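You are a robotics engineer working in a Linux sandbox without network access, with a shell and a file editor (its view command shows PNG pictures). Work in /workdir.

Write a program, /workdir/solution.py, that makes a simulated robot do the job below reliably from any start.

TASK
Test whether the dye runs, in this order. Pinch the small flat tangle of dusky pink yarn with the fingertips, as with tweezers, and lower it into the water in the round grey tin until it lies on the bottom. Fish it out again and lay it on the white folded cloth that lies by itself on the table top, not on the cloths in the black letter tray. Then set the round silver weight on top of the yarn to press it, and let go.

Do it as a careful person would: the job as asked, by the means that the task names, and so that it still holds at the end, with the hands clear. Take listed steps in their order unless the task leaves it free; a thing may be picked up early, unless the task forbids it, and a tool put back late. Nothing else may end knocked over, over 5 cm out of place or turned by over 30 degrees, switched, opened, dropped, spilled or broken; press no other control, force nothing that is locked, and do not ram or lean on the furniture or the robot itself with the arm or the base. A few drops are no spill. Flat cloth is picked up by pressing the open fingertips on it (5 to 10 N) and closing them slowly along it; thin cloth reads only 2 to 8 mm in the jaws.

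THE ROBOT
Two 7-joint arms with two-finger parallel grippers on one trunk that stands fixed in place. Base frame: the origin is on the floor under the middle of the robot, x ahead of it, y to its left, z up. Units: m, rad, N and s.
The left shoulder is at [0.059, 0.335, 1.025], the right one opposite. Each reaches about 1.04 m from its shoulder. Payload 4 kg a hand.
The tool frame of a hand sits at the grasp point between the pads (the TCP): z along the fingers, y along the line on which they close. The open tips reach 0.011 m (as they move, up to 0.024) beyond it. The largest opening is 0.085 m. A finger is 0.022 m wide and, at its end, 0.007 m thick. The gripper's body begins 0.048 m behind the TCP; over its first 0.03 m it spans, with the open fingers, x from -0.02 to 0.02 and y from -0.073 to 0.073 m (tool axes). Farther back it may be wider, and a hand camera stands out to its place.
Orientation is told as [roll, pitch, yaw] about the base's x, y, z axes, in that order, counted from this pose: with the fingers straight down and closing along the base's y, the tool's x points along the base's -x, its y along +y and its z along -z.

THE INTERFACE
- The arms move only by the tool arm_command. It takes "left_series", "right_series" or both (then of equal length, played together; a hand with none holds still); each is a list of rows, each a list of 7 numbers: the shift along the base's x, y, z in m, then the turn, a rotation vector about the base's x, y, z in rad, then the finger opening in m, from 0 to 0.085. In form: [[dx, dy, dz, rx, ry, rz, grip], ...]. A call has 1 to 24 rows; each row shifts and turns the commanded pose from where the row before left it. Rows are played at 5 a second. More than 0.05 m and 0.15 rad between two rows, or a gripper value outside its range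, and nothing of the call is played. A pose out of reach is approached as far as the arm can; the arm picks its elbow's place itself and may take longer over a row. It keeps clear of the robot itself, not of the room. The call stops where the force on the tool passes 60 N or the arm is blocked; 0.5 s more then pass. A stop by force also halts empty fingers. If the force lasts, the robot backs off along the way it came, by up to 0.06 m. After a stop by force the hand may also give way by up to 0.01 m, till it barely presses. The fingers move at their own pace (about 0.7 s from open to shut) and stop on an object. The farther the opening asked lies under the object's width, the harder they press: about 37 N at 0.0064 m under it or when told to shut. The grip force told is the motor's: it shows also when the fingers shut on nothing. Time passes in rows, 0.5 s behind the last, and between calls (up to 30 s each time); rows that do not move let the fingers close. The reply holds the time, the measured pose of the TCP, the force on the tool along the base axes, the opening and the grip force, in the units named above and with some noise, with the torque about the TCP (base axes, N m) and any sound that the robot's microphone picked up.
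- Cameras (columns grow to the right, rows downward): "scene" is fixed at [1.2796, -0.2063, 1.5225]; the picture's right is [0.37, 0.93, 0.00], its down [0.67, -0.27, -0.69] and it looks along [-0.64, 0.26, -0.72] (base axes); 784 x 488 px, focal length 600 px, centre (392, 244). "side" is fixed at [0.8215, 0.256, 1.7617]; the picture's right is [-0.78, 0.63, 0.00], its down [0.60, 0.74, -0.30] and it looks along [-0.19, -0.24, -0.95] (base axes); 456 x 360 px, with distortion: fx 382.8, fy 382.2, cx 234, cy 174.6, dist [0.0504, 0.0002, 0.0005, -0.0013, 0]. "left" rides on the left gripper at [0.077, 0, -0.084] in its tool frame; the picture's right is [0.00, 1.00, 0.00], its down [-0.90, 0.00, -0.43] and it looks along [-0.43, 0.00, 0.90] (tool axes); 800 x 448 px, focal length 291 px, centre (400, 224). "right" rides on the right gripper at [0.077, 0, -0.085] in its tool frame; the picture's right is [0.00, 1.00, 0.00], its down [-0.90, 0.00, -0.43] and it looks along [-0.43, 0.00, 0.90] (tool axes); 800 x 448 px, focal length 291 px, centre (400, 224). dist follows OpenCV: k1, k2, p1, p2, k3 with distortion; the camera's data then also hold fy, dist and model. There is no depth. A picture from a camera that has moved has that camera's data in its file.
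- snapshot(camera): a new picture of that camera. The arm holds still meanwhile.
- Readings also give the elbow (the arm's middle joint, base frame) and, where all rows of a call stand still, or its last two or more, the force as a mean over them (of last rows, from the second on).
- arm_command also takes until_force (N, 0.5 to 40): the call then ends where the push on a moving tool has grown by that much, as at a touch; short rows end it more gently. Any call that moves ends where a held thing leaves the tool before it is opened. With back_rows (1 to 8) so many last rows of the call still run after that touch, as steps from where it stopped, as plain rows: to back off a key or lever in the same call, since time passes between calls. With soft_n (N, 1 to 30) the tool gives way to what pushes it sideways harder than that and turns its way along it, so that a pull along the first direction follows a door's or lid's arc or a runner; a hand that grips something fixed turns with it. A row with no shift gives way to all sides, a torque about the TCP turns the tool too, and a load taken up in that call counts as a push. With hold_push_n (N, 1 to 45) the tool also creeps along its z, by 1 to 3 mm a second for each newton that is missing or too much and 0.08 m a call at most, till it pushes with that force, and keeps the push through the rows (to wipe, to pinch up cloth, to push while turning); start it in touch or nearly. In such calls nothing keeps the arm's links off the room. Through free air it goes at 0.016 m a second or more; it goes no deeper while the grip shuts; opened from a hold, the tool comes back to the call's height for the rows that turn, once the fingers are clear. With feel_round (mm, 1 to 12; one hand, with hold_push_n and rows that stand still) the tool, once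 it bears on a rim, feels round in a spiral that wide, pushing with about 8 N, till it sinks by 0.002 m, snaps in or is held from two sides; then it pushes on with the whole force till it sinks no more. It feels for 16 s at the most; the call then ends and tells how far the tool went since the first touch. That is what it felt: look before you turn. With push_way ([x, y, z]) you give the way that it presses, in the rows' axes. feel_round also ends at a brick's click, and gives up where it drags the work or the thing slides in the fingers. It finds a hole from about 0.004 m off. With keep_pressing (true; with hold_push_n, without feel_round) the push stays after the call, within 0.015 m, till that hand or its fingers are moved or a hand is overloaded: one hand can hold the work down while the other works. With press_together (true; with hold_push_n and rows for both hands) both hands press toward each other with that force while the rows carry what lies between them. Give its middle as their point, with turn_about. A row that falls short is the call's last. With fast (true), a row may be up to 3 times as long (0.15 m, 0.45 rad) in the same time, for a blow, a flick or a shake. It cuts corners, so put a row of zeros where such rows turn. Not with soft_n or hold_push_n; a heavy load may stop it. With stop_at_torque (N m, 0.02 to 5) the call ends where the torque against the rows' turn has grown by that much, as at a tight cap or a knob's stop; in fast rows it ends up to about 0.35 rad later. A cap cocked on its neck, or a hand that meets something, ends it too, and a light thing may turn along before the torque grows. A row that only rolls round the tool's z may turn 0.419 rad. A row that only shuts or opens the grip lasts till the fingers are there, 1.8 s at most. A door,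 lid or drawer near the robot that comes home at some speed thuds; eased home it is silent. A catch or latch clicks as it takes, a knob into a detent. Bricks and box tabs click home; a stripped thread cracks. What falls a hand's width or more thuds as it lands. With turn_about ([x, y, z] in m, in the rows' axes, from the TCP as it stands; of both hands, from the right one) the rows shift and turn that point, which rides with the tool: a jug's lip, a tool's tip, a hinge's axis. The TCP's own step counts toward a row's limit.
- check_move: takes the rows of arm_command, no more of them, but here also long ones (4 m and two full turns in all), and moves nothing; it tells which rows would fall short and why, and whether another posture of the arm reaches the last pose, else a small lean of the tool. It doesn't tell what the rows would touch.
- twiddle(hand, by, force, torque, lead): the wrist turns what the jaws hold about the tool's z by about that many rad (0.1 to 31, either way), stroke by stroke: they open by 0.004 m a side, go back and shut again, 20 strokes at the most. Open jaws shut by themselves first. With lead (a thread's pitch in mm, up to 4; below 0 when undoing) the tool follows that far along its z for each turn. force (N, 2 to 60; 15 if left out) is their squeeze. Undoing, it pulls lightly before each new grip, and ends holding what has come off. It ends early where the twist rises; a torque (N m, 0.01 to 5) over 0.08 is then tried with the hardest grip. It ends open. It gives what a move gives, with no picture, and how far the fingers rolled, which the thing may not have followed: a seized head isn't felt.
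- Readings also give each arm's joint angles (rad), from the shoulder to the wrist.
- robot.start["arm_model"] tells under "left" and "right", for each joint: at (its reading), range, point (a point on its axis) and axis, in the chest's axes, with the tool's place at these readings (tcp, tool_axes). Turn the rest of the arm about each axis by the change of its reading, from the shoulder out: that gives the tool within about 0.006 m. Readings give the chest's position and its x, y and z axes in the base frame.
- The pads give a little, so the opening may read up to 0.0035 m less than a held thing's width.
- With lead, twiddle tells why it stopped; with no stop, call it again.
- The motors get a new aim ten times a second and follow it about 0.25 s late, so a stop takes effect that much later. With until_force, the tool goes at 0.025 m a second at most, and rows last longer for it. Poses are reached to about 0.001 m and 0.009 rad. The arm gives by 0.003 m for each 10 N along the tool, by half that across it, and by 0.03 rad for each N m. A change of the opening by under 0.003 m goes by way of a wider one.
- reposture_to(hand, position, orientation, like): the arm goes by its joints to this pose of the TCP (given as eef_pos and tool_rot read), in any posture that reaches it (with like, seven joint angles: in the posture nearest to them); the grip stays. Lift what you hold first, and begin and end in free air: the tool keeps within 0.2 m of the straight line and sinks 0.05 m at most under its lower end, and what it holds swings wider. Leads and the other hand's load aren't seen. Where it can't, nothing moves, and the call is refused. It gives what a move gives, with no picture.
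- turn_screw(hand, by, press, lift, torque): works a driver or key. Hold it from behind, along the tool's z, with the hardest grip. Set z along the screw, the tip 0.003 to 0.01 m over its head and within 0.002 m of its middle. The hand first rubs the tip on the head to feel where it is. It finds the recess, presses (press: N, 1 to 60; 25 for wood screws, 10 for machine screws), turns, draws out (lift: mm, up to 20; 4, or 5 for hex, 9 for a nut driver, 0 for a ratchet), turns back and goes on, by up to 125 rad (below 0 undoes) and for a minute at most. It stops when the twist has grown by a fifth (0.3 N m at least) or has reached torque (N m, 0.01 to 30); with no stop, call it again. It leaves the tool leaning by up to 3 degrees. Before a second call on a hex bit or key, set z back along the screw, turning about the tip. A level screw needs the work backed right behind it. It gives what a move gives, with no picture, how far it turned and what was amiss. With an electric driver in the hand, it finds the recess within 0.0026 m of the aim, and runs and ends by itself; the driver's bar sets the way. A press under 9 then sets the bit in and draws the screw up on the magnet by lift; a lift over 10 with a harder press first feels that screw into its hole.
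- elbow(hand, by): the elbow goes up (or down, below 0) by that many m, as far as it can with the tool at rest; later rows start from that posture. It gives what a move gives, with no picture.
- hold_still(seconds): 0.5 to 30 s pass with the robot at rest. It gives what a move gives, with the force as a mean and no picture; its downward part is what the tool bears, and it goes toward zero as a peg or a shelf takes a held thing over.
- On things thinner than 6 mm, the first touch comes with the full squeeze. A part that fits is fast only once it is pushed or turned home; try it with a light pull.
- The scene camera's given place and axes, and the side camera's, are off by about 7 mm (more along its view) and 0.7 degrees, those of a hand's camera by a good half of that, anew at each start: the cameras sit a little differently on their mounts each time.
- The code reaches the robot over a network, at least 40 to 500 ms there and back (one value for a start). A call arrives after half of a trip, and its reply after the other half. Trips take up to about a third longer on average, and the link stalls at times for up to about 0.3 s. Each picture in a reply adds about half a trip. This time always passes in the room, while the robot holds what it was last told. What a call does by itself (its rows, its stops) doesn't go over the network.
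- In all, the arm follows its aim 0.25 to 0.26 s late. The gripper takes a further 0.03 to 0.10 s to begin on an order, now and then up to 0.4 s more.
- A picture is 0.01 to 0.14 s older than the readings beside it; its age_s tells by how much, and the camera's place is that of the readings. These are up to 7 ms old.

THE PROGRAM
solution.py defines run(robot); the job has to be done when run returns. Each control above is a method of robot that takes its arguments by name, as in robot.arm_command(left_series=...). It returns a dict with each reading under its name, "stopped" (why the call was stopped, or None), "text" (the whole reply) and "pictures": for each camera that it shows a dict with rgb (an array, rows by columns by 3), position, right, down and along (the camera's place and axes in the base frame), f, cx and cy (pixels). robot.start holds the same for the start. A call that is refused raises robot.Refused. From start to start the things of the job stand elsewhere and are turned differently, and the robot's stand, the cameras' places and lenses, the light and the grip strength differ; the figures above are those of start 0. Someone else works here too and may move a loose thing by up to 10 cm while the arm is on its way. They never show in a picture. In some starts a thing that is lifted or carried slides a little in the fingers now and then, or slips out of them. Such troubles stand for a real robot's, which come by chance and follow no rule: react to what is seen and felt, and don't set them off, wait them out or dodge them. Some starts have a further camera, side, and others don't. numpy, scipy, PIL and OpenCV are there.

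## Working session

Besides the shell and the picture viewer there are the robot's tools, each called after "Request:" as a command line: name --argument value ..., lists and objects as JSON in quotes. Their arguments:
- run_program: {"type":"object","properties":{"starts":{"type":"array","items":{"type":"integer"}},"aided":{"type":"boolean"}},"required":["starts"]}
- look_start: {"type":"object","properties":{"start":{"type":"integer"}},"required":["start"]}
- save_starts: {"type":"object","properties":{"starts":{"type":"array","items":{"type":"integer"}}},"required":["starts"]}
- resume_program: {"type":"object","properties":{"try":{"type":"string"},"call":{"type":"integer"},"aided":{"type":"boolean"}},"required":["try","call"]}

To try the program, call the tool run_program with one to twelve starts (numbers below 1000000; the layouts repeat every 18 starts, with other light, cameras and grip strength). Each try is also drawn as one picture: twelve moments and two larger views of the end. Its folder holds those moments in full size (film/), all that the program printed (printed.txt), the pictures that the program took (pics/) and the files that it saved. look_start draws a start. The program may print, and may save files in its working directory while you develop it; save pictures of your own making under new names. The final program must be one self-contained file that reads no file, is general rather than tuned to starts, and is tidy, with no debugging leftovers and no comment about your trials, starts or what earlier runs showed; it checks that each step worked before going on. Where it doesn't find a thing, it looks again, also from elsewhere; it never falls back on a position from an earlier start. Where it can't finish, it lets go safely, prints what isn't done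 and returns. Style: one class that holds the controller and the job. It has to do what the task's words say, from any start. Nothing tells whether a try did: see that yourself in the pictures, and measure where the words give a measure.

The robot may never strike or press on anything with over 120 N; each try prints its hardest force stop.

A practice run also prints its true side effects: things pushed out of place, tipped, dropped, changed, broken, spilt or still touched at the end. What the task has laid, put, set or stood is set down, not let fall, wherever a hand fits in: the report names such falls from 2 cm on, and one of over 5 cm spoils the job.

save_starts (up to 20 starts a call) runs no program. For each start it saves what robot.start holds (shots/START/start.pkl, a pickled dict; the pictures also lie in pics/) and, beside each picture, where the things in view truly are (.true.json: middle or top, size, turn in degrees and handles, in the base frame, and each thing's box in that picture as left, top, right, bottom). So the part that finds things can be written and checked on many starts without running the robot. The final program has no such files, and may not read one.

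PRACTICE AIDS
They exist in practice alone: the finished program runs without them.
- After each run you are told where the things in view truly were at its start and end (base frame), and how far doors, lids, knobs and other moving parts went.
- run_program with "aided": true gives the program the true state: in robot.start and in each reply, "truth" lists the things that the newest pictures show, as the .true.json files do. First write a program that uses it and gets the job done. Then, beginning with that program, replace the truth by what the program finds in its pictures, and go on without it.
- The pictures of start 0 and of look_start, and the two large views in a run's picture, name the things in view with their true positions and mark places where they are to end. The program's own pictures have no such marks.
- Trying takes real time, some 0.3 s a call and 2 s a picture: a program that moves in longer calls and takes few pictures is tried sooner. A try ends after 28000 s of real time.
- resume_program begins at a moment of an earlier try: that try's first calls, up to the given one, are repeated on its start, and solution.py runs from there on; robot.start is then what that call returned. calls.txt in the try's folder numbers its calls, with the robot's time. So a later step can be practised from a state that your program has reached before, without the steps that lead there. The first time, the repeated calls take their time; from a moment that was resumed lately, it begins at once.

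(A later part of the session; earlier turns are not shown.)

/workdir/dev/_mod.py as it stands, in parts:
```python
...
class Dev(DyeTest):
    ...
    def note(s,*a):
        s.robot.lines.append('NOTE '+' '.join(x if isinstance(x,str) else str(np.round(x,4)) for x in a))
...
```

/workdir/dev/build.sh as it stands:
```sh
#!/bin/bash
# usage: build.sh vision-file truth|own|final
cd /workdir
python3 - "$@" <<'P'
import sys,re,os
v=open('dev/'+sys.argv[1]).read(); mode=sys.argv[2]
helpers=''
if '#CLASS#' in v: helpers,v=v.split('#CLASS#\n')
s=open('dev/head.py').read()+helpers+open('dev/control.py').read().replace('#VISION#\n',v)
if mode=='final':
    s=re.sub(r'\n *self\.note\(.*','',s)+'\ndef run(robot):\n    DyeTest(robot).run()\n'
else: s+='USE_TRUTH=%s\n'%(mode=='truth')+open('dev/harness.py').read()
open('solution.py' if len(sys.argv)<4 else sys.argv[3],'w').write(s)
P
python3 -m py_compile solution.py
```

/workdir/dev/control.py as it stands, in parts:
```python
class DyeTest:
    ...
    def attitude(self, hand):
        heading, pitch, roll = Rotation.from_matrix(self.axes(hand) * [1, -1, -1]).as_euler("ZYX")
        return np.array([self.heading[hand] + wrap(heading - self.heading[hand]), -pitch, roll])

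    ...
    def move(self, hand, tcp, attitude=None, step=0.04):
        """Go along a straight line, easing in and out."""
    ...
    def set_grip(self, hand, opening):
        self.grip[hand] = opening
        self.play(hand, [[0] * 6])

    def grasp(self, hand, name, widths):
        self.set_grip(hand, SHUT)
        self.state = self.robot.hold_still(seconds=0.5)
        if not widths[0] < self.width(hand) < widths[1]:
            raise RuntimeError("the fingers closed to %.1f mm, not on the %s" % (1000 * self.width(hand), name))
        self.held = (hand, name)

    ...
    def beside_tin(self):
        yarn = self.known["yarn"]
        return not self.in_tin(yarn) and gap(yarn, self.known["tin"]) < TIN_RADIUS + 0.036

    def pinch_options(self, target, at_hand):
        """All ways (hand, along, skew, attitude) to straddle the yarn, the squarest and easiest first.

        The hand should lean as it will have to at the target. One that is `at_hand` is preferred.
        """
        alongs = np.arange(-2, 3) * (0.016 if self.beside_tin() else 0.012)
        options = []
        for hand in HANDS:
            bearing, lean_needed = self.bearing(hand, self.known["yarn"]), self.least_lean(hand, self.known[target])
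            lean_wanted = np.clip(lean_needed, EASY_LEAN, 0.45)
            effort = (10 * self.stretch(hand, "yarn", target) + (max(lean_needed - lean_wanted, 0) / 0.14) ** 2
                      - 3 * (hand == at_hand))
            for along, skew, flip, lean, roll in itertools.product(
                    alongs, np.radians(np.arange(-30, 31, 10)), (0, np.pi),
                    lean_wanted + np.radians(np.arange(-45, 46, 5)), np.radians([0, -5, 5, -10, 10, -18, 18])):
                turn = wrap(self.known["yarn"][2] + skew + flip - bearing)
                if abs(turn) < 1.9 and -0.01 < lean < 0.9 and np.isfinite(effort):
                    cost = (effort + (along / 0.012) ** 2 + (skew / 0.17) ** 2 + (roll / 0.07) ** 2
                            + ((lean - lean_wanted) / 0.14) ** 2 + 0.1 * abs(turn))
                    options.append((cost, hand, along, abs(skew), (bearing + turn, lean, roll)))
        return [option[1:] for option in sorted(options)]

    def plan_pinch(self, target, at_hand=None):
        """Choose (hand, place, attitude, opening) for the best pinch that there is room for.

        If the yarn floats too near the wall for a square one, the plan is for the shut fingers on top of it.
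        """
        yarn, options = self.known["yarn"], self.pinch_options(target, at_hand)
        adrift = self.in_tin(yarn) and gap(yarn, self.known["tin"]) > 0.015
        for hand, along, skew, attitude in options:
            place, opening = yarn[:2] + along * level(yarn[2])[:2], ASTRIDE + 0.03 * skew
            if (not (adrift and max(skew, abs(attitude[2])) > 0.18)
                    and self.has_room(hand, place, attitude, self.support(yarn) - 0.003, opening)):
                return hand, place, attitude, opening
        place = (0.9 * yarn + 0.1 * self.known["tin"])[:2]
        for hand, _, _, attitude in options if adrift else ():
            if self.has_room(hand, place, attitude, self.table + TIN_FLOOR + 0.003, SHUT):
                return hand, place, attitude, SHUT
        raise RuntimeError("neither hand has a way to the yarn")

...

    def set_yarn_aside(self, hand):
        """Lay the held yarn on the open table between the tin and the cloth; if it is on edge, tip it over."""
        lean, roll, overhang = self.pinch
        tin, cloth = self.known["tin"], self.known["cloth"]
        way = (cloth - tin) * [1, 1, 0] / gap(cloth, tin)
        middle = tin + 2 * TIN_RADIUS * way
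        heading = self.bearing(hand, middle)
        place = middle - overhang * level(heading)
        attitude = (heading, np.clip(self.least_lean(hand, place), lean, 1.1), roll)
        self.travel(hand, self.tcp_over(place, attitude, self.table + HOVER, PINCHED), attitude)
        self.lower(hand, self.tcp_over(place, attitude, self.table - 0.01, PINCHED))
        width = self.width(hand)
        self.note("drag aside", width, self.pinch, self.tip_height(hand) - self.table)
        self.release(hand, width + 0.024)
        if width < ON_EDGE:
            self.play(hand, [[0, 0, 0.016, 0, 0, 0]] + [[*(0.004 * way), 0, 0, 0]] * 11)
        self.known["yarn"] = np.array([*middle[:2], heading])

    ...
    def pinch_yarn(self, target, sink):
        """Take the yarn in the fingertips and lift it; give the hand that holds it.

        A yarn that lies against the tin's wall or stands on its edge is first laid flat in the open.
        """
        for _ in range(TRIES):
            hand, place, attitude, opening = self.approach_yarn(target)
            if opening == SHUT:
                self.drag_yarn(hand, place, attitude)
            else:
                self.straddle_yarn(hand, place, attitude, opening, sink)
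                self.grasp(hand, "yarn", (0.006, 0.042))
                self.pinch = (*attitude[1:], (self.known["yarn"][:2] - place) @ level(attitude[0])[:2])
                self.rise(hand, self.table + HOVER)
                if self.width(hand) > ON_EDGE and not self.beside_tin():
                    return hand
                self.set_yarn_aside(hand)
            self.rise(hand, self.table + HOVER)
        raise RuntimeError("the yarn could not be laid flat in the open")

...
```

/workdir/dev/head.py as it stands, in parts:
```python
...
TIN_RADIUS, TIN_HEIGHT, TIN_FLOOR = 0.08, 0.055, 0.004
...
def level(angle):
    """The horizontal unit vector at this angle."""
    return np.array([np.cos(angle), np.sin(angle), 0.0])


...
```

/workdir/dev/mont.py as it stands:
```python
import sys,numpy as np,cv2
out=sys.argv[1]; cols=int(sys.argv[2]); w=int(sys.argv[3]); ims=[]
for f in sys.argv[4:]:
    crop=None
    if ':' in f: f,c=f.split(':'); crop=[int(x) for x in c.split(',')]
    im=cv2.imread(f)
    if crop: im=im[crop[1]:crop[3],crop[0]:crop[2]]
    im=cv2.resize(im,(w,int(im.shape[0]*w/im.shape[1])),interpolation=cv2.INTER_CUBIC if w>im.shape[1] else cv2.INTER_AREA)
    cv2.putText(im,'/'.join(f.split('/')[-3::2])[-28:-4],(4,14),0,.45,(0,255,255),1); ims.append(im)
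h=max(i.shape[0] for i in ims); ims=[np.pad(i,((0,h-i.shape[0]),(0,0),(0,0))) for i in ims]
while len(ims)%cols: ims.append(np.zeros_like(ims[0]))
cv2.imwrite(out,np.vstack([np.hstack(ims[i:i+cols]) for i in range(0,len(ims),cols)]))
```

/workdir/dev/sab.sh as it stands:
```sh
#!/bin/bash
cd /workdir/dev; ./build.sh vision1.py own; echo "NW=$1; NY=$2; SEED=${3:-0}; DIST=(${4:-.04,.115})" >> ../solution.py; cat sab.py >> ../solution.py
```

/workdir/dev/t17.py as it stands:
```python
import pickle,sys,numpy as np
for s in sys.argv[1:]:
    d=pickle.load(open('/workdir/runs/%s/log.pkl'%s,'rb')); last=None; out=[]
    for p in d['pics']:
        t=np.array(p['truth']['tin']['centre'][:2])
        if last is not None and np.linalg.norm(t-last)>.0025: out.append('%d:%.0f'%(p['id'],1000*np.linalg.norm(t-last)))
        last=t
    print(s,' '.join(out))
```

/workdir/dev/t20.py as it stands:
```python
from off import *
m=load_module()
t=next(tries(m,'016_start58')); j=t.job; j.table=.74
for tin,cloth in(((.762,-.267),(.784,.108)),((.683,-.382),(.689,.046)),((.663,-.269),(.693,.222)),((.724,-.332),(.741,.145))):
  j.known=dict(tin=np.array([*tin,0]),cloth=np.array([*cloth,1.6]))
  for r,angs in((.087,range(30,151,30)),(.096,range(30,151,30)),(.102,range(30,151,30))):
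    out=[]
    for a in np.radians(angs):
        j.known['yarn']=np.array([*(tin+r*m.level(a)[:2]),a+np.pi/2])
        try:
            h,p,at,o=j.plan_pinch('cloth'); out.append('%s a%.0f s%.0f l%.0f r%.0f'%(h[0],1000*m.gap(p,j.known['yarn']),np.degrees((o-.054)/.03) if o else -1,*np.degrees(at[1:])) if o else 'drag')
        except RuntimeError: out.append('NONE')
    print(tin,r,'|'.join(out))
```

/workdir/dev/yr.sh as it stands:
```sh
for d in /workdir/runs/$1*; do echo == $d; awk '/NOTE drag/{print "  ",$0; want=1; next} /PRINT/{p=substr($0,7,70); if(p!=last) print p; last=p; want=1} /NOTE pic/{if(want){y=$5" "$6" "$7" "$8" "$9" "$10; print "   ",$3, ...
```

```bash
cd /workdir; python3 dev/mont.py view/m.png 3 500 runs/018_start204/pics/013_right.png:150,40,650,400 runs/018_start204/pics/018_right.png:150,40,650,400 runs/018_start204/pics/025_right.png:150,40,650,400
```

```text
(no output)
```

View /workdir/view/m.png

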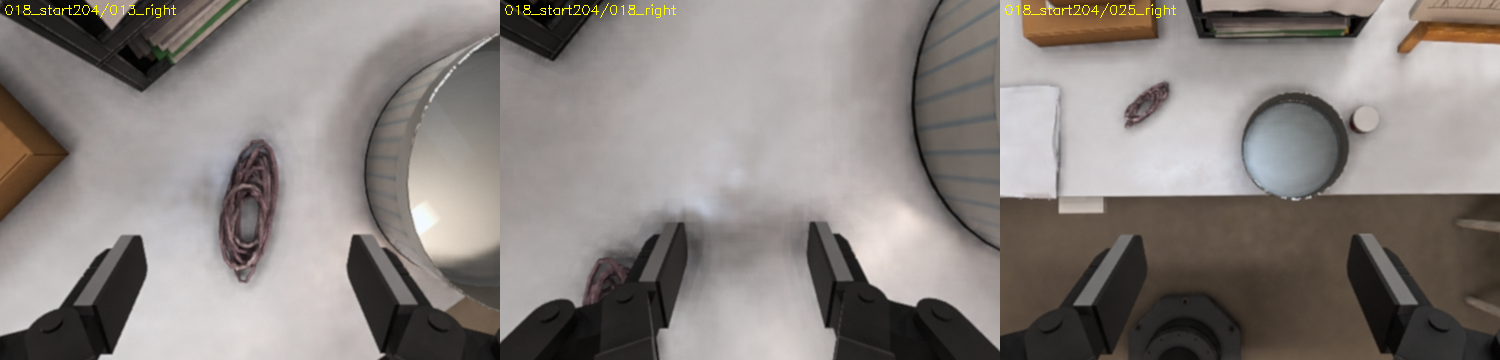

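```bash
cd /workdir; cp solution.py dev/final_018.py; dev/sab.sh 0 4 1 .06,.11
```

```text
(no output)
```

Request:
run_program --starts '[58,61,62,63]' --aided true

```text
start 58: the program ran to its end; ended at 226 s after 116 calls; force stops 0; side effects: yarn ends was dropped, not set down; yarn tangle was let fall 7 cm into its place; picture: runs/019_start58/film.png
truly, at the start (base frame, m): yarn tangle middle [0.811, -0.091, 0.746], turned -43.0 degrees; striped tin middle [0.762, -0.267, 0.767], turned -108.0 degrees; folded cotton middle [0.784, 0.108, 0.745], turned 95.0 degrees; pattern weight middle [0.79, 0.322, 0.766], turned -73.0 degrees
truly, at the end (base frame, m): yarn tangle middle [0.807, -0.195, 0.746], turned 79.0 degrees; striped tin middle [0.766, -0.289, 0.767], turned -110.0 degrees; folded cotton middle [0.784, 0.108, 0.745], turned 95.0 degrees; pattern weight middle [0.79, 0.322, 0.766], turned -73.0 degrees; pin pot middle [0.77, -0.45, 0.752], turned -90.0 degrees; calico piece middle [0.978, -0.326, 0.854], its own corners [[0.911, -0.2, 0.816], [0.91, -0.438, 0.806], [1.069, -0.444, 0.856], [1.076, -0.21, 0.86]], 78% lying open
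truly, parts that move: copy key slides from 0 (shut) to 2 (open) mm: -0 at the start, -0 to -0 on the way, -0 at the end
Not done: fishing it out and laying it on the cloth; setting the weight on it.

start 61: the program ran to its end; ended at 222 s after 109 calls; force stops 0; side effects: yarn ends was dropped, not set down; yarn tangle was let fall 6 cm into its place; picture: runs/019_start61/film.png
truly, at the start (base frame, m): yarn tangle middle [0.683, -0.145, 0.746], turned 160.0 degrees; striped tin middle [0.683, -0.382, 0.767], turned -176.0 degrees; folded cotton middle [0.689, 0.046, 0.745], turned 17.0 degrees; pattern weight middle [0.676, 0.245, 0.766], turned 103.0 degrees; pin pot middle [0.72, -0.5, 0.752], turned -90.0 degrees
truly, at the end (base frame, m): yarn tangle middle [0.724, -0.298, 0.756], turned -115.0 degrees; striped tin middle [0.683, -0.382, 0.767], turned -176.0 degrees; folded cotton middle [0.689, 0.046, 0.745], turned 17.0 degrees; pattern weight middle [0.676, 0.245, 0.766], turned 103.0 degrees; calico piece middle [0.928, -0.376, 0.854], its own corners [[0.861, -0.25, 0.816], [0.86, -0.487, 0.806], [1.019, -0.494, 0.856], [1.026, -0.26, 0.86]], 78% lying open; pin pot middle [0.72, -0.5, 0.752], turned -90.0 degrees
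truly, parts that move: easel clamp slides from 0 (shut) to 30 (open) mm: -0 at the start, -0 to -0 on the way, -0 at the end
Not done: lowering the yarn to the bottom of the tin; fishing it out and laying it on the cloth; setting the weight on it.

start 62: the program ran to its end; ended at 255 s after 135 calls; force stops 0; side effects: yarn ends was dropped, not set down; yarn tangle was let fall 5 cm into its place; picture: runs/019_start62/film.png
truly, at the start (base frame, m): yarn tangle middle [0.795, -0.086, 0.746], turned 78.0 degrees; striped tin middle [0.714, -0.238, 0.767], turned -89.0 degrees; folded cotton middle [0.732, 0.186, 0.745], turned 175.0 degrees; pattern weight middle [0.867, 0.52, 0.766], turned 152.0 degrees
truly, at the end (base frame, m): yarn tangle middle [0.744, -0.161, 0.746], turned -90.0 degrees; striped tin middle [0.728, -0.257, 0.767], turned -91.0 degrees; folded cotton middle [0.732, 0.186, 0.745], turned 175.0 degrees; pattern weight middle [0.867, 0.52, 0.766], turned 152.0 degrees; pin pot middle [0.77, -0.45, 0.752], turned -90.0 degrees; calico piece middle [0.978, -0.326, 0.854], its own corners [[0.911, -0.2, 0.816], [0.91, -0.438, 0.806], [1.069, -0.444, 0.856], [1.076, -0.21, 0.86]], 78% lying open
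truly, parts that move: copy key slides from 0 (shut) to 2 (open) mm: -0 at the start, -0 to -0 on the way, -0 at the end; copier power key slides from 0 (shut) to 2 (open) mm: -0 at the start, -0 to -0 on the way, -0 at the end
Not done: fishing it out and laying it on the cloth; setting the weight on it.

start 63: the program ran to its end; ended at 329 s after 177 calls; force stops 0; side effects: none; picture: runs/019_start63/film.png
truly, at the start (base frame, m): yarn tangle middle [0.714, -0.058, 0.746], turned 110.0 degrees; striped tin middle [0.714, -0.287, 0.767], turned -120.0 degrees; folded cotton middle [0.72, 0.13, 0.745], turned -90.0 degrees; pattern weight middle [0.63, 0.344, 0.766], turned -95.0 degrees; pin pot middle [0.72, -0.45, 0.752], turned -90.0 degrees
truly, at the end (base frame, m): yarn tangle middle [0.725, 0.134, 0.757], turned 125.0 degrees; striped tin middle [0.716, -0.307, 0.767], turned -119.0 degrees; folded cotton middle [0.72, 0.13, 0.745], turned -90.0 degrees; pattern weight middle [0.724, 0.133, 0.79], turned -112.0 degrees; calico piece middle [0.928, -0.326, 0.854], its own corners [[0.861, -0.2, 0.816], [0.86, -0.437, 0.806], [1.019, -0.444, 0.856], [1.026, -0.21, 0.86]], 78% lying open; pin pot middle [0.72, -0.45, 0.752], turned -90.0 degrees
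truly, parts that move: copy key slides from 0 (shut) to 2 (open) mm: -0 at the start, -0 to -0 on the way, -0 at the end; copier power key slides from 0 (shut) to 2 (open) mm: -0 at the start, -0 to -0 on the way, -0 at the end
Done: the dipped yarn lies on the cloth under the weight.
```

```bash
cd /workdir/dev; ./yr.sh 019; python3 t17.py 019_start58 019_start61 019_start62 019_start63
```

```text
== /workdir/runs/019_start58
~y0.067| 6 yarn [0.758, -0.298, 0.759] y58.0 t180|~y0.091| 10 yarn [0.777, -0.164, 0.755] y141.0 t105| NOTE drag aside 0.0088 [ 0.1745 -0.1745 -0.0277] 0.0052| 15 yarn [0.763, -0.083, 0.746] y-81.0 t0|~y0.086| 23 yarn [0.807, -0.195, 0.746] y79.0 t180|neither hand has a way to the yarn| 25 yarn [0.807, -0.195, 0.746] y79.0 t180| 27 yarn [0.807, -0.195, 0.746] y79.0 t180| 35 yarn [0.807, -0.195, 0.746] y79.0 t180| 37 yarn [0.807, -0.195, 0.746] y79.0 t180| 39 yarn [0.807, -0.195, 0.746] y79.0 t180| 41 yarn [0.807, -0.195, 0.746] y79.0 t180| 43 yarn [0.807, -0.195, 0.746] y79.0 t180| 45 yarn [0.807, -0.195, 0.746] y79.0 t180|Not done: fishing it out and laying it on the cloth; setting the weigh|

== /workdir/runs/019_start61
~y0.085| 8 yarn [0.68, -0.271, 0.746] y-96.0 t180| NOTE drag aside 0.0199 [ 0.4363 -0.0873 0.0301] 0.0011| 14 yarn [0.689, -0.216, 0.746] y-66.0 t180|~y0.103| 17 yarn [0.724, -0.298, 0.756] y-115.0 t113|neither hand has a way to the yarn| 19 yarn [0.724, -0.298, 0.756] y-115.0 t113| 26 yarn [0.724, -0.298, 0.756] y-115.0 t113| 28 yarn [0.724, -0.298, 0.756] y-115.0 t113| 31 yarn [0.724, -0.298, 0.756] y-115.0 t113| 34 yarn [0.724, -0.298, 0.756] y-115.0 t113| 37 yarn [0.724, -0.298, 0.756] y-115.0 t113| 40 yarn [0.724, -0.298, 0.756] y-115.0 t113| 42 yarn [0.724, -0.298, 0.756] y-115.0 t113| 45 yarn [0.724, -0.298, 0.756] y-115.0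 t113|Not done: lowering the yarn to the bottom of the tin; fishing it out a|

== /workdir/runs/019_start62
the yarn no longer lies between the fingertips| 6 yarn [0.836, -0.157, 0.746] y77.0 t0|~y0.071| 10 yarn [0.717, -0.273, 0.759] y-91.0 t180| NOTE drag 0.0164 [ 0.0475 15. 0. ]| 13 yarn [0.711, -0.237, 0.759] y-90.0 t180|~y0.092| 15 yarn [0.696, -0.136, 0.755] y-26.0 t105| NOTE drag aside 0.0081 [ 0.0873 -0.0873 -0.0301] 0.0027| 21 yarn [0.724, -0.062, 0.755] y-19.0 t105| NOTE drag aside 0.0077 [0.2618 0. 0. ] 0.0011| 24 yarn [0.725, -0.062, 0.746] y-59.0 t180|~y0.095| 32 yarn [0.744, -0.161, 0.746] y-90.0 t180|neither hand has a way to the yarn| 34 yarn [0.744, -0.161, 0.746] y-90.0 t180| 36 yarn [0.744, -0.161, 0.746] y-90.0 t180| 38 yarn [0.744, -0.161, 0.746] y-90.0 t180| 40 yarn [0.744, -0.161, 0.746] y-90.0 t180| 42 yarn [0.744, -0.161, 0.746] y-90.0 t180| 44 yarn [0.744, -0.161, 0.746] y-90.0 t180| 46 yarn [0.744, -0.161, 0.746] y-90.0 t180|Not done: fishing it out and laying it on the cloth; setting the weigh|

== /workdir/runs/019_start63
the yarn no longer lies between the fingertips| 6 yarn [0.787, -0.09, 0.746] y114.0 t0|~y0.098| 10 yarn [0.786, -0.207, 0.746] y-171.0 t0| NOTE drag aside 0.018 [0.3491 0.1745 0.016 ] 0.0017| 14 yarn [0.716, -0.13, 0.746] y-71.0 t0|~y0.107| 16 yarn [0.767, -0.197, 0.746] y-86.0 t0| NOTE drag aside 0.0171 [ 0.1745 -0.0873 -0.0301] 0.0026| 20 yarn [0.712, -0.127, 0.746] y-85.0 t0|~y0.061| 27 yarn [0.741, -0.324, 0.759] y115.0 t180| NOTE drag 0.017 [27.4999 20. 0. ]| 30 yarn [0.716, -0.292, 0.759] y115.0 t180|~y0.091| 32 yarn [0.701, -0.198, 0.746] y111.0 t180| NOTE drag aside 0.0183 [ 0. -0.1745 -0.0277] 0.0017| 36 yarn [0.706, -0.13, 0.746] y86.0 t180|Done: the dipped yarn lies on the cloth under the weight.|

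019_start58 15:22
019_start61 
019_start62 21:24
019_start63 20:7 36:14
```

```bash
cd /workdir/dev; python3 - <<'E'
s=open('control.py').read()
s=s.replace('''        alongs = np.arange(-2, 3) * (0.016 if self.beside_tin() else 0.012)
''','''        alongs, skews = np.arange(-2, 3) * 0.012, np.radians(np.arange(-30, 31, 10))
        if self.beside_tin():
            alongs, skews = 1.4 * alongs, 1.7 * skews
''').replace('''                    alongs, np.radians(np.arange(-30, 31, 10)), (0, np.pi),
                    lean_wanted + np.radians(np.arange(-45, 46, 5)), np.radians([0, -5, 5, -10, 10, -18, 18])):''','''                    alongs, skews, (0, np.pi), lean_wanted + np.radians(np.arange(-45, 46, 5)),
                    np.radians([0, -5, 5, -10, 10, -18, 18])):''')
s=s.replace("ASTRIDE + 0.03 * skew","ASTRIDE + 0.03 * min(skew, 0.5)")
s=s.replace('''    def set_yarn_aside(''','''    def ease_off_wall(self, hand, place, attitude):
        """Draw the yarn from the tin's outside between the loose fingers, lest closing them lever the tin away."""
        offset, way = place - self.known["tin"][:2], level(attitude[0] + np.pi / 2)
        way = way * np.sign(way[:2] @ offset)
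        distance = min(TIN_RADIUS + 0.015 - way[:2] @ offset, 0.045)
        self.note("drag ease", distance, way, np.degrees(attitude))
        if distance > 0 and way[0] > -0.3:       # never toward the table's front edge
            self.set_grip(hand, 0.044)
            self.move(hand, self.aim[hand] + distance * way, step=0.006)

    def set_yarn_aside(''')
s=s.replace('''                self.grasp(hand, "yarn", (0.006, 0.042))
''','''                if self.beside_tin():
                    self.ease_off_wall(hand, place, attitude)
                self.grasp(hand, "yarn", (0.006, 0.042))
''')
open('control.py','w').write(s)
E
sed -i 's/np.degrees((o-.054)\/.03) if o else -1/np.degrees(m.wrap(at[0]-j.known["yarn"][2],np.pi))/' t20.py; python3 t20.py; ./sab.sh 0 4 1 .06,.11
```

```text
(0.762, -0.267) 0.087 NONE|NONE|r a34 s-51 l51 r-5|r a34 s-51 l51 r-5|r a34 s-51 l51 r-5
(0.762, -0.267) 0.096 NONE|l a34 s-51 l45 r5|r a34 s-51 l26 r0|r a34 s-51 l26 r0|r a34 s-51 l26 r0
(0.762, -0.267) 0.102 NONE|l a34 s-34 l50 r-5|r a34 s-34 l36 r-10|r a34 s-34 l36 r-10|r a34 s-34 l36 r-10
(0.683, -0.382) 0.087 NONE|r a34 s-51 l50 r-5|r a34 s-51 l45 r-10|r a34 s-51 l45 r-10|r a34 s-51 l45 r-10
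(0.683, -0.382) 0.096 NONE|r a34 s-51 l15 r0|r a34 s-51 l15 r0|r a34 s-51 l15 r0|r a34 s-51 l15 r0
(0.683, -0.382) 0.102 NONE|r a34 s-34 l35 r-10|r a34 s-34 l35 r-10|r a34 s-34 l35 r-10|r a34 s-34 l35 r-10
(0.663, -0.269) 0.087 NONE|l a34 s-51 l45 r-10|r a34 s-51 l51 r-5|r a34 s-51 l51 r-5|r a34 s-51 l51 r-5
(0.663, -0.269) 0.096 NONE|r a34 s-51 l26 r0|l a34 s-51 l15 r0|l a34 s-51 l15 r0|l a34 s51 l15 r0
(0.663, -0.269) 0.102 NONE|r a34 s-34 l36 r-10|r a34 s-34 l36 r-10|r a34 s-34 l36 r-10|r a34 s-34 l36 r-10
(0.724, -0.332) 0.087 NONE|NONE|r a34 s-51 l44 r-10|r a34 s-51 l44 r-10|r a34 s-51 l44 r-10
(0.724, -0.332) 0.096 NONE|r a34 s-51 l24 r0|r a34 s-51 l24 r0|r a34 s-51 l24 r0|r a34 s-51 l24 r0
(0.724, -0.332) 0.102 NONE|r a34 s-34 l49 r-5|r a34 s-34 l39 r-10|r a34 s-34 l39 r-10|r a34 s-34 l39 r-10
```

Request:
run_program --starts '[58,61,62,64]' --aided true

```text
start 58: the program ran to its end; ended at 325 s after 166 calls; force stops 0; side effects: none; picture: runs/020_start58/film.png
truly, at the start (base frame, m): yarn tangle middle [0.811, -0.091, 0.746], turned -43.0 degrees; striped tin middle [0.762, -0.267, 0.767], turned -108.0 degrees; folded cotton middle [0.784, 0.108, 0.745], turned 95.0 degrees; pattern weight middle [0.79, 0.322, 0.766], turned -73.0 degrees
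truly, at the end (base frame, m): yarn tangle middle [0.779, 0.102, 0.757], turned -56.0 degrees; striped tin middle [0.762, -0.301, 0.767], turned -107.0 degrees; folded cotton middle [0.784, 0.108, 0.745], turned 95.0 degrees; pattern weight middle [0.778, 0.103, 0.79], turned -89.0 degrees; pin pot middle [0.77, -0.45, 0.752], turned -90.0 degrees; calico piece middle [0.978, -0.326, 0.854], its own corners [[0.911, -0.2, 0.816], [0.91, -0.438, 0.806], [1.069, -0.444, 0.856], [1.076, -0.21, 0.86]], 78% lying open
truly, parts that move: copy key slides from 0 (shut) to 2 (open) mm: -0 at the start, -0 to -0 on the way, -0 at the end; copier power key slides from 0 (shut) to 2 (open) mm: -0 at the start, -0 to -0 on the way, -0 at the end
Done: the dipped yarn lies on the cloth under the weight.

start 61: the program ran to its end; ended at 451 s after 251 calls; force stops 0; side effects: none; picture: runs/020_start61/film.png
truly, at the start (base frame, m): yarn tangle middle [0.683, -0.145, 0.746], turned 160.0 degrees; striped tin middle [0.683, -0.382, 0.767], turned -176.0 degrees; folded cotton middle [0.689, 0.046, 0.745], turned 17.0 degrees; pattern weight middle [0.676, 0.245, 0.766], turned 103.0 degrees; pin pot middle [0.72, -0.5, 0.752], turned -90.0 degrees
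truly, at the end (base frame, m): yarn tangle middle [0.687, 0.043, 0.757], turned 124.0 degrees; striped tin middle [0.682, -0.398, 0.767], turned -175.0 degrees; folded cotton middle [0.689, 0.046, 0.745], turned 17.0 degrees; pattern weight middle [0.689, 0.048, 0.789], turned 88.0 degrees; calico piece middle [0.928, -0.376, 0.854], its own corners [[0.861, -0.25, 0.816], [0.86, -0.487, 0.806], [1.019, -0.494, 0.856], [1.026, -0.26, 0.86]], 78% lying open; pin pot middle [0.72, -0.5, 0.752], turned -90.0 degrees
truly, parts that move: easel clamp slides from 0 (shut) to 30 (open) mm: -0 at the start, -0 to -0 on the way, -0 at the end; copy key slides from 0 (shut) to 2 (open) mm: -0 at the start, -0 to -0 on the way, -0 at the end; copier power key slides from 0 (shut) to 2 (open) mm: -0 at the start, -0 to -0 on the way, -0 at the end
Done: the dipped yarn lies on the cloth under the weight.

start 62: the program ran to its end; ended at 394 s after 222 calls; force stops 0; side effects: none; picture: runs/020_start62/film.png
truly, at the start (base frame, m): yarn tangle middle [0.795, -0.086, 0.746], turned 78.0 degrees; striped tin middle [0.714, -0.238, 0.767], turned -89.0 degrees; folded cotton middle [0.732, 0.186, 0.745], turned 175.0 degrees; pattern weight middle [0.867, 0.52, 0.766], turned 152.0 degrees
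truly, at the end (base frame, m): yarn tangle middle [0.746, -0.175, 0.801], turned 55.0 degrees; striped tin middle [0.714, -0.238, 0.767], turned -89.0 degrees; folded cotton middle [0.732, 0.186, 0.745], turned 175.0 degrees; pattern weight middle [0.867, 0.52, 0.766], turned 152.0 degrees; pin pot middle [0.77, -0.45, 0.752], turned -90.0 degrees; calico piece middle [0.978, -0.326, 0.854], its own corners [[0.911, -0.2, 0.816], [0.91, -0.438, 0.806], [1.069, -0.444, 0.856], [1.076, -0.21, 0.86]], 78% lying open
truly, parts that move: copy key slides from 0 (shut) to 2 (open) mm: -0 at the start, -0 to -0 on the way, -0 at the end
Not done: lowering the yarn to the bottom of the tin; fishing it out and laying it on the cloth; setting the weight on it.

start 64: the program ran to its end; ended at 534 s after 270 calls; force stops 0; side effects: none; picture: runs/020_start64/film.png
truly, at the start (base frame, m): yarn tangle middle [0.707, -0.065, 0.746], turned 61.0 degrees; striped tin middle [0.698, -0.302, 0.767], turned 32.0 degrees; folded cotton middle [0.72, 0.13, 0.745], turned -90.0 degrees; pattern weight middle [0.69, 0.296, 0.766], turned 30.0 degrees
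truly, at the end (base frame, m): yarn tangle middle [0.678, -0.236, 0.801], turned 99.0 degrees; striped tin middle [0.698, -0.302, 0.767], turned 32.0 degrees; folded cotton middle [0.72, 0.13, 0.745], turned -90.0 degrees; pattern weight middle [0.69, 0.296, 0.766], turned 30.0 degrees; calico piece middle [0.928, -0.326, 0.854], its own corners [[0.861, -0.2, 0.816], [0.86, -0.437, 0.806], [1.019, -0.444, 0.856], [1.026, -0.21, 0.86]], 78% lying open; pin pot middle [0.72, -0.45, 0.752], turned -90.0 degrees
truly, parts that move: copy key slides from 0 (shut) to 2 (open) mm: -0 at the start, -0 to -0 on the way, -0 at the end
Not done: lowering the yarn to the bottom of the tin; fishing it out and laying it on the cloth; setting the weight on it.
```

```bash
cd /workdir/dev; ./yr.sh 020; python3 t17.py 020_start58 020_start61 020_start62 020_start64
```

```text
== /workdir/runs/020_start58
~y0.067| 6 yarn [0.764, -0.291, 0.759] y39.0 t180|~y0.091| 10 yarn [0.789, -0.16, 0.755] y147.0 t105| NOTE drag ease 0.045 [-0.7346 0.6786 0. ] [47.2694 15. -5. ]| NOTE drag aside 0.0091 [ 0.2618 -0.0873 -0.0321] 0.0019| 14 yarn [0.774, -0.11, 0.755] y114.0 t105| NOTE drag aside 0.0088 [0.2618 0. 0. ] 0.0018| 17 yarn [0.779, -0.101, 0.746] y106.0 t180|~y0.086| 23 yarn [0.8, -0.18, 0.755] y116.0 t105| NOTE drag ease 0.045 [-0.594 0.8044 0. ] [ 36.4437 10.7831 -18. ]| NOTE drag aside 0.0092 [ 0.1882 -0.3142 -0.0279] 0.0115| 28 yarn [0.764, -0.101, 0.746] y-92.0 t0|~y0.105| 31 yarn [0.802, -0.176, 0.746] y-48.0 t0|Done: the dipped yarn lies on the cloth under the weight.|

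== /workdir/runs/020_start61
the fingers closed to 0.1 mm, not on the yarn| 8 yarn [0.679, -0.215, 0.746] y158.0 t0|~y0.085| 14 yarn [0.685, -0.279, 0.746] y-100.0 t180| NOTE drag ease 0.037 [0.6809 0.7324 0. ] [-42.9151 15. 0. ]| NOTE drag aside 0.0187 [0.2618 0. 0.0279] 0.0015| 22 yarn [0.692, -0.216, 0.746] y-69.0 t180|~y0.103| 25 yarn [0.732, -0.295, 0.746] y-128.0 t180| NOTE drag ease 0.0422 [0.9522 0.3055 0. ] [-72.2141 25. -5. ]| NOTE drag aside 0.0186 [ 0.4363 -0.0873 0.0279] 0.0015| 33 yarn [0.694, -0.224, 0.746] y-84.0 t180|~y0.102| 39 yarn [0.704, -0.287, 0.746] y-83.0 t180| NOTE drag ease 0.045 [-0.6702 0.7422 0. ] [42.0842 10. 0. ]| NOTE drag aside 0.0173 [ 0.1745 0. -0.0279] 0.0027| 43 yarn [0.668, -0.214, 0.746] y-111.0 t180|~y0.078| 46 yarn [0.717, -0.27, 0.746] y73.0 t0|the yarn slipped out of the fingers| 52 yarn [0.702, -0.175, 0.746] y89.0 t0|the weight slipped out of the fingers| 61 yarn [0.687, 0.043, 0.757] y124.0 t0|Done: the dipped yarn lies on the cloth under the weight.|

== /workdir/runs/020_start62
the yarn no longer lies between the fingertips| 6 yarn [0.83, -0.04, 0.746] y65.0 t0|~y0.071| 10 yarn [0.746, -0.175, 0.801] y55.0 t0|neither hand has a way to the yarn| 18 yarn [0.746, -0.175, 0.801] y55.0 t0| 27 yarn [0.746, -0.175, 0.801] y55.0 t0| 38 yarn [0.746, -0.175, 0.801] y55.0 t0| 46 yarn [0.746, -0.175, 0.801] y55.0 t0| 57 yarn [0.746, -0.175, 0.801] y55.0 t0| 65 yarn [0.746, -0.175, 0.801] y55.0 t0| 73 yarn [0.746, -0.175, 0.801] y55.0 t0| 84 yarn [0.746, -0.175, 0.801] y55.0 t0| 95 yarn [0.746, -0.175, 0.801] y55.0 t0|Not done: lowering the yarn to the bottom of the tin; fishing it out a|

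== /workdir/runs/020_start64
~y0.078| 6 yarn [0.652, -0.181, 0.755] y-41.0 t105| NOTE drag aside 0.008 [ 0.1745 -0.1745 0. ] 0.004| 11 yarn [0.709, -0.115, 0.746] y96.0 t0|~y0.064| 14 yarn [0.679, -0.239, 0.801] y99.0 t0|neither hand has a way to the yarn| 25 yarn [0.679, -0.239, 0.801] y99.0 t0| 36 yarn [0.679, -0.239, 0.801] y99.0 t0| 47 yarn [0.679, -0.239, 0.801] y99.0 t0| 56 yarn [0.679, -0.239, 0.801] y99.0 t0| 65 yarn [0.679, -0.239, 0.801] y99.0 t0| 75 yarn [0.679, -0.239, 0.801] y99.0 t0| 85 yarn [0.679, -0.239, 0.801] y99.0 t0| NOTE drag 0.0668 [28.2654 10. 5. ]| 95 yarn [0.678, -0.237, 0.801] y99.0 t0| NOTE drag 0.0667 [28.6135 10. 5. ]| 98 yarn [0.678, -0.236, 0.801] y99.0 t0| 103 yarn [0.678, -0.236, 0.801] y99.0 t0| 111 yarn [0.678, -0.236, 0.801] y99.0 t0|Not done: lowering the yarn to the bottom of the tin; fishing it out a|

020_start58 14:9 28:25
020_start61 43:15
020_start62 
020_start64 
```

```bash
cd /workdir && ls dev && cat dev/build.sh && wc -l dev/head.py dev/control.py dev/vision1.py && cat dev/head.py
```

```text
_mod.py
base.py
build.sh
control.py
control_b.py
control_old.py
ev.py
explore1.py
explore2.py
final_018.py
fing.py
harness.py
head.py
mont.py
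off.py
overview.py
rep.py
sab.py
sab.sh
t1.py
t10.py
t11.py
t12.py
t13.py
t14.py
t15.py
t16.py
t17.py
t18.py
t19.py
t2.py
t20.py
t3.py
t4.py
t5.py
t6.py
t7.py
t8.py
t9.py
vision0.py
vision1.py
vision1_b.py
yr.sh
#!/bin/bash
# usage: build.sh vision-file truth|own|final
cd /workdir
python3 - "$@" <<'P'
import sys,re,os
v=open('dev/'+sys.argv[1]).read(); mode=sys.argv[2]
helpers=''
if '#CLASS#' in v: helpers,v=v.split('#CLASS#\n')
s=open('dev/head.py').read()+helpers+open('dev/control.py').read().replace('#VISION#\n',v)
if mode=='final':
    s=re.sub(r'\n *self\.note\(.*','',s)+'\ndef run(robot):\n    DyeTest(robot).run()\n'
else: s+='USE_TRUTH=%s\n'%(mode=='truth')+open('dev/harness.py').read()
open('solution.py' if len(sys.argv)<4 else sys.argv[3],'w').write(s)
P
python3 -m py_compile solution.py
   90 dev/head.py
  628 dev/control.py
  303 dev/vision1.py
 1021 total
"""Dye test: dip the yarn in the tin, lay it on the folded cloth, press it with the weight."""
import contextlib
import itertools

import cv2
import numpy as np
from scipy.spatial.transform import Rotation

HANDS = ("left", "right")
OTHER = {"left": "right", "right": "left"}
UP = np.array([0.0, 0.0, 1.0])

# The things, in m.
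TABLE_HEIGHT = 0.74          # first guess, corrected by touch
YARN_LENGTH, YARN_WIDTH, YARN_HEIGHT = 0.092, 0.034, 0.013
TIN_RADIUS, TIN_HEIGHT, TIN_FLOOR = 0.08, 0.055, 0.004
AFLOAT = 0.0135              # underside of the floating yarn above the table
CLOTH_LENGTH, CLOTH_WIDTH, CLOTH_HEIGHT = 0.194, 0.17, 0.011
WEIGHT_RADIUS, KNOB_HEIGHT = 0.034, 0.046

# The hand, in m, N and rad.
OPEN, ASTRIDE, PINCHED, SHUT = 0.085, 0.054, 0.022, 0.0      # openings
ON_EDGE = 0.011              # a yarn that reads less in the jaws is held by its flat sides
PAD_HALF_WIDTH, PAD_THICKNESS = 0.011, 0.007
CAMERA_PLACE = (0.077, 0.0, -0.084)      # in the tool frame
PINCH_DEPTH = 0.019          # from the TCP to where the fingertips pinch
KNOB_DEPTH = 0.014           # from the TCP to where they hold the weight's knob
HOVER = 0.075                # fingertips above the table, clear of the tin's rim
WEIGHT_CARRY = 0.042         # underside of the carried weight above the table
TOUCH = 3.0
EASY_LEAN = np.radians(15)
PLAIN_POSTURE = [0.0, 0.3, 0.0, 1.4, 0.0, 1.0, 0.0]      # elbow up, every roll joint in mid range

# The search, in m.
WITHIN_REACH = ((0.78, 0.0), (0.32, 0.8))      # middle and half sides of a region
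NEAR = 0.13
LOOKOUTS = ((0.63, 0.26, 0.47), (0.58, 0.15, 0.25), (0.6, 0.42, 0.3), (0.72, 0.33, 0.55))     # x, |y|, lean
LOOKOUT_HEIGHT = 0.37
BEYOND_DOUBT = 1.2           # a finder's score that needs no second opinion

TRIES, ROUNDS = 5, 15
STEP_NAMES = ("lowering the yarn to the bottom of the tin", "fishing it out and laying it on the cloth",
              "setting the weight on it")


def wrap(angle, period=2 * np.pi):
    return (angle + period / 2) % period - period / 2


def level(angle):
    """The horizontal unit vector at this angle."""
    return np.array([np.cos(angle), np.sin(angle), 0.0])


def gap(a, b):
    """The horizontal distance between two places."""
    return float(np.hypot(a[0] - b[0], a[1] - b[1]))


def tool_axes(attitude):
    """The tool's axes for (heading, lean, roll).

    The heading is the side on which the hand camera sits. A lean points the fingers
    toward that side and keeps both tips level; a roll lifts one of them.
    """
    heading, lean, roll = attitude
    return Rotation.from_euler("ZYX", [heading, -lean, roll]).as_matrix() * [1, -1, -1]


def tip_reach(opening):
    """How far the fingertips, which swing on links, stand beyond the TCP."""
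    return min(0.024, np.sqrt(0.0571 ** 2 - (opening / 2 - 0.005) ** 2) - 0.032)


def tip_drop(attitude, opening):
    """How far the lowest corner of the fingertips lies under the TCP."""
    x, y, z = np.abs(tool_axes(attitude)[2])
    return z * tip_reach(opening) + x * PAD_HALF_WIDTH + y * (opening / 2 + PAD_THICKNESS)


def hand_outline(opening):
    """Points on the outside of the fingers and the gripper's body, in the tool frame."""
    tip, pad = tip_reach(opening), opening / 2 + PAD_THICKNESS
    stations = np.array([(0.011, pad, tip), (0.011, pad + 0.002, tip - 0.02),
                         (0.014, pad + 0.012, tip - 0.04), (0.02, 0.058 + 0.18 * opening, -0.048),
                         (0.02, 0.058 + 0.18 * opening, -0.07), (0.042, 0.045, -0.085),
                         (0.045, 0.045, -0.14)])
    edge = np.concatenate([np.linspace(a, b, 4) for a, b in zip(stations, stations[1:])])
    return np.concatenate([edge * [x, y, 1] for x in (-1, 1) for y in (-1, -0.5, 0, 0.5, 1)])
```

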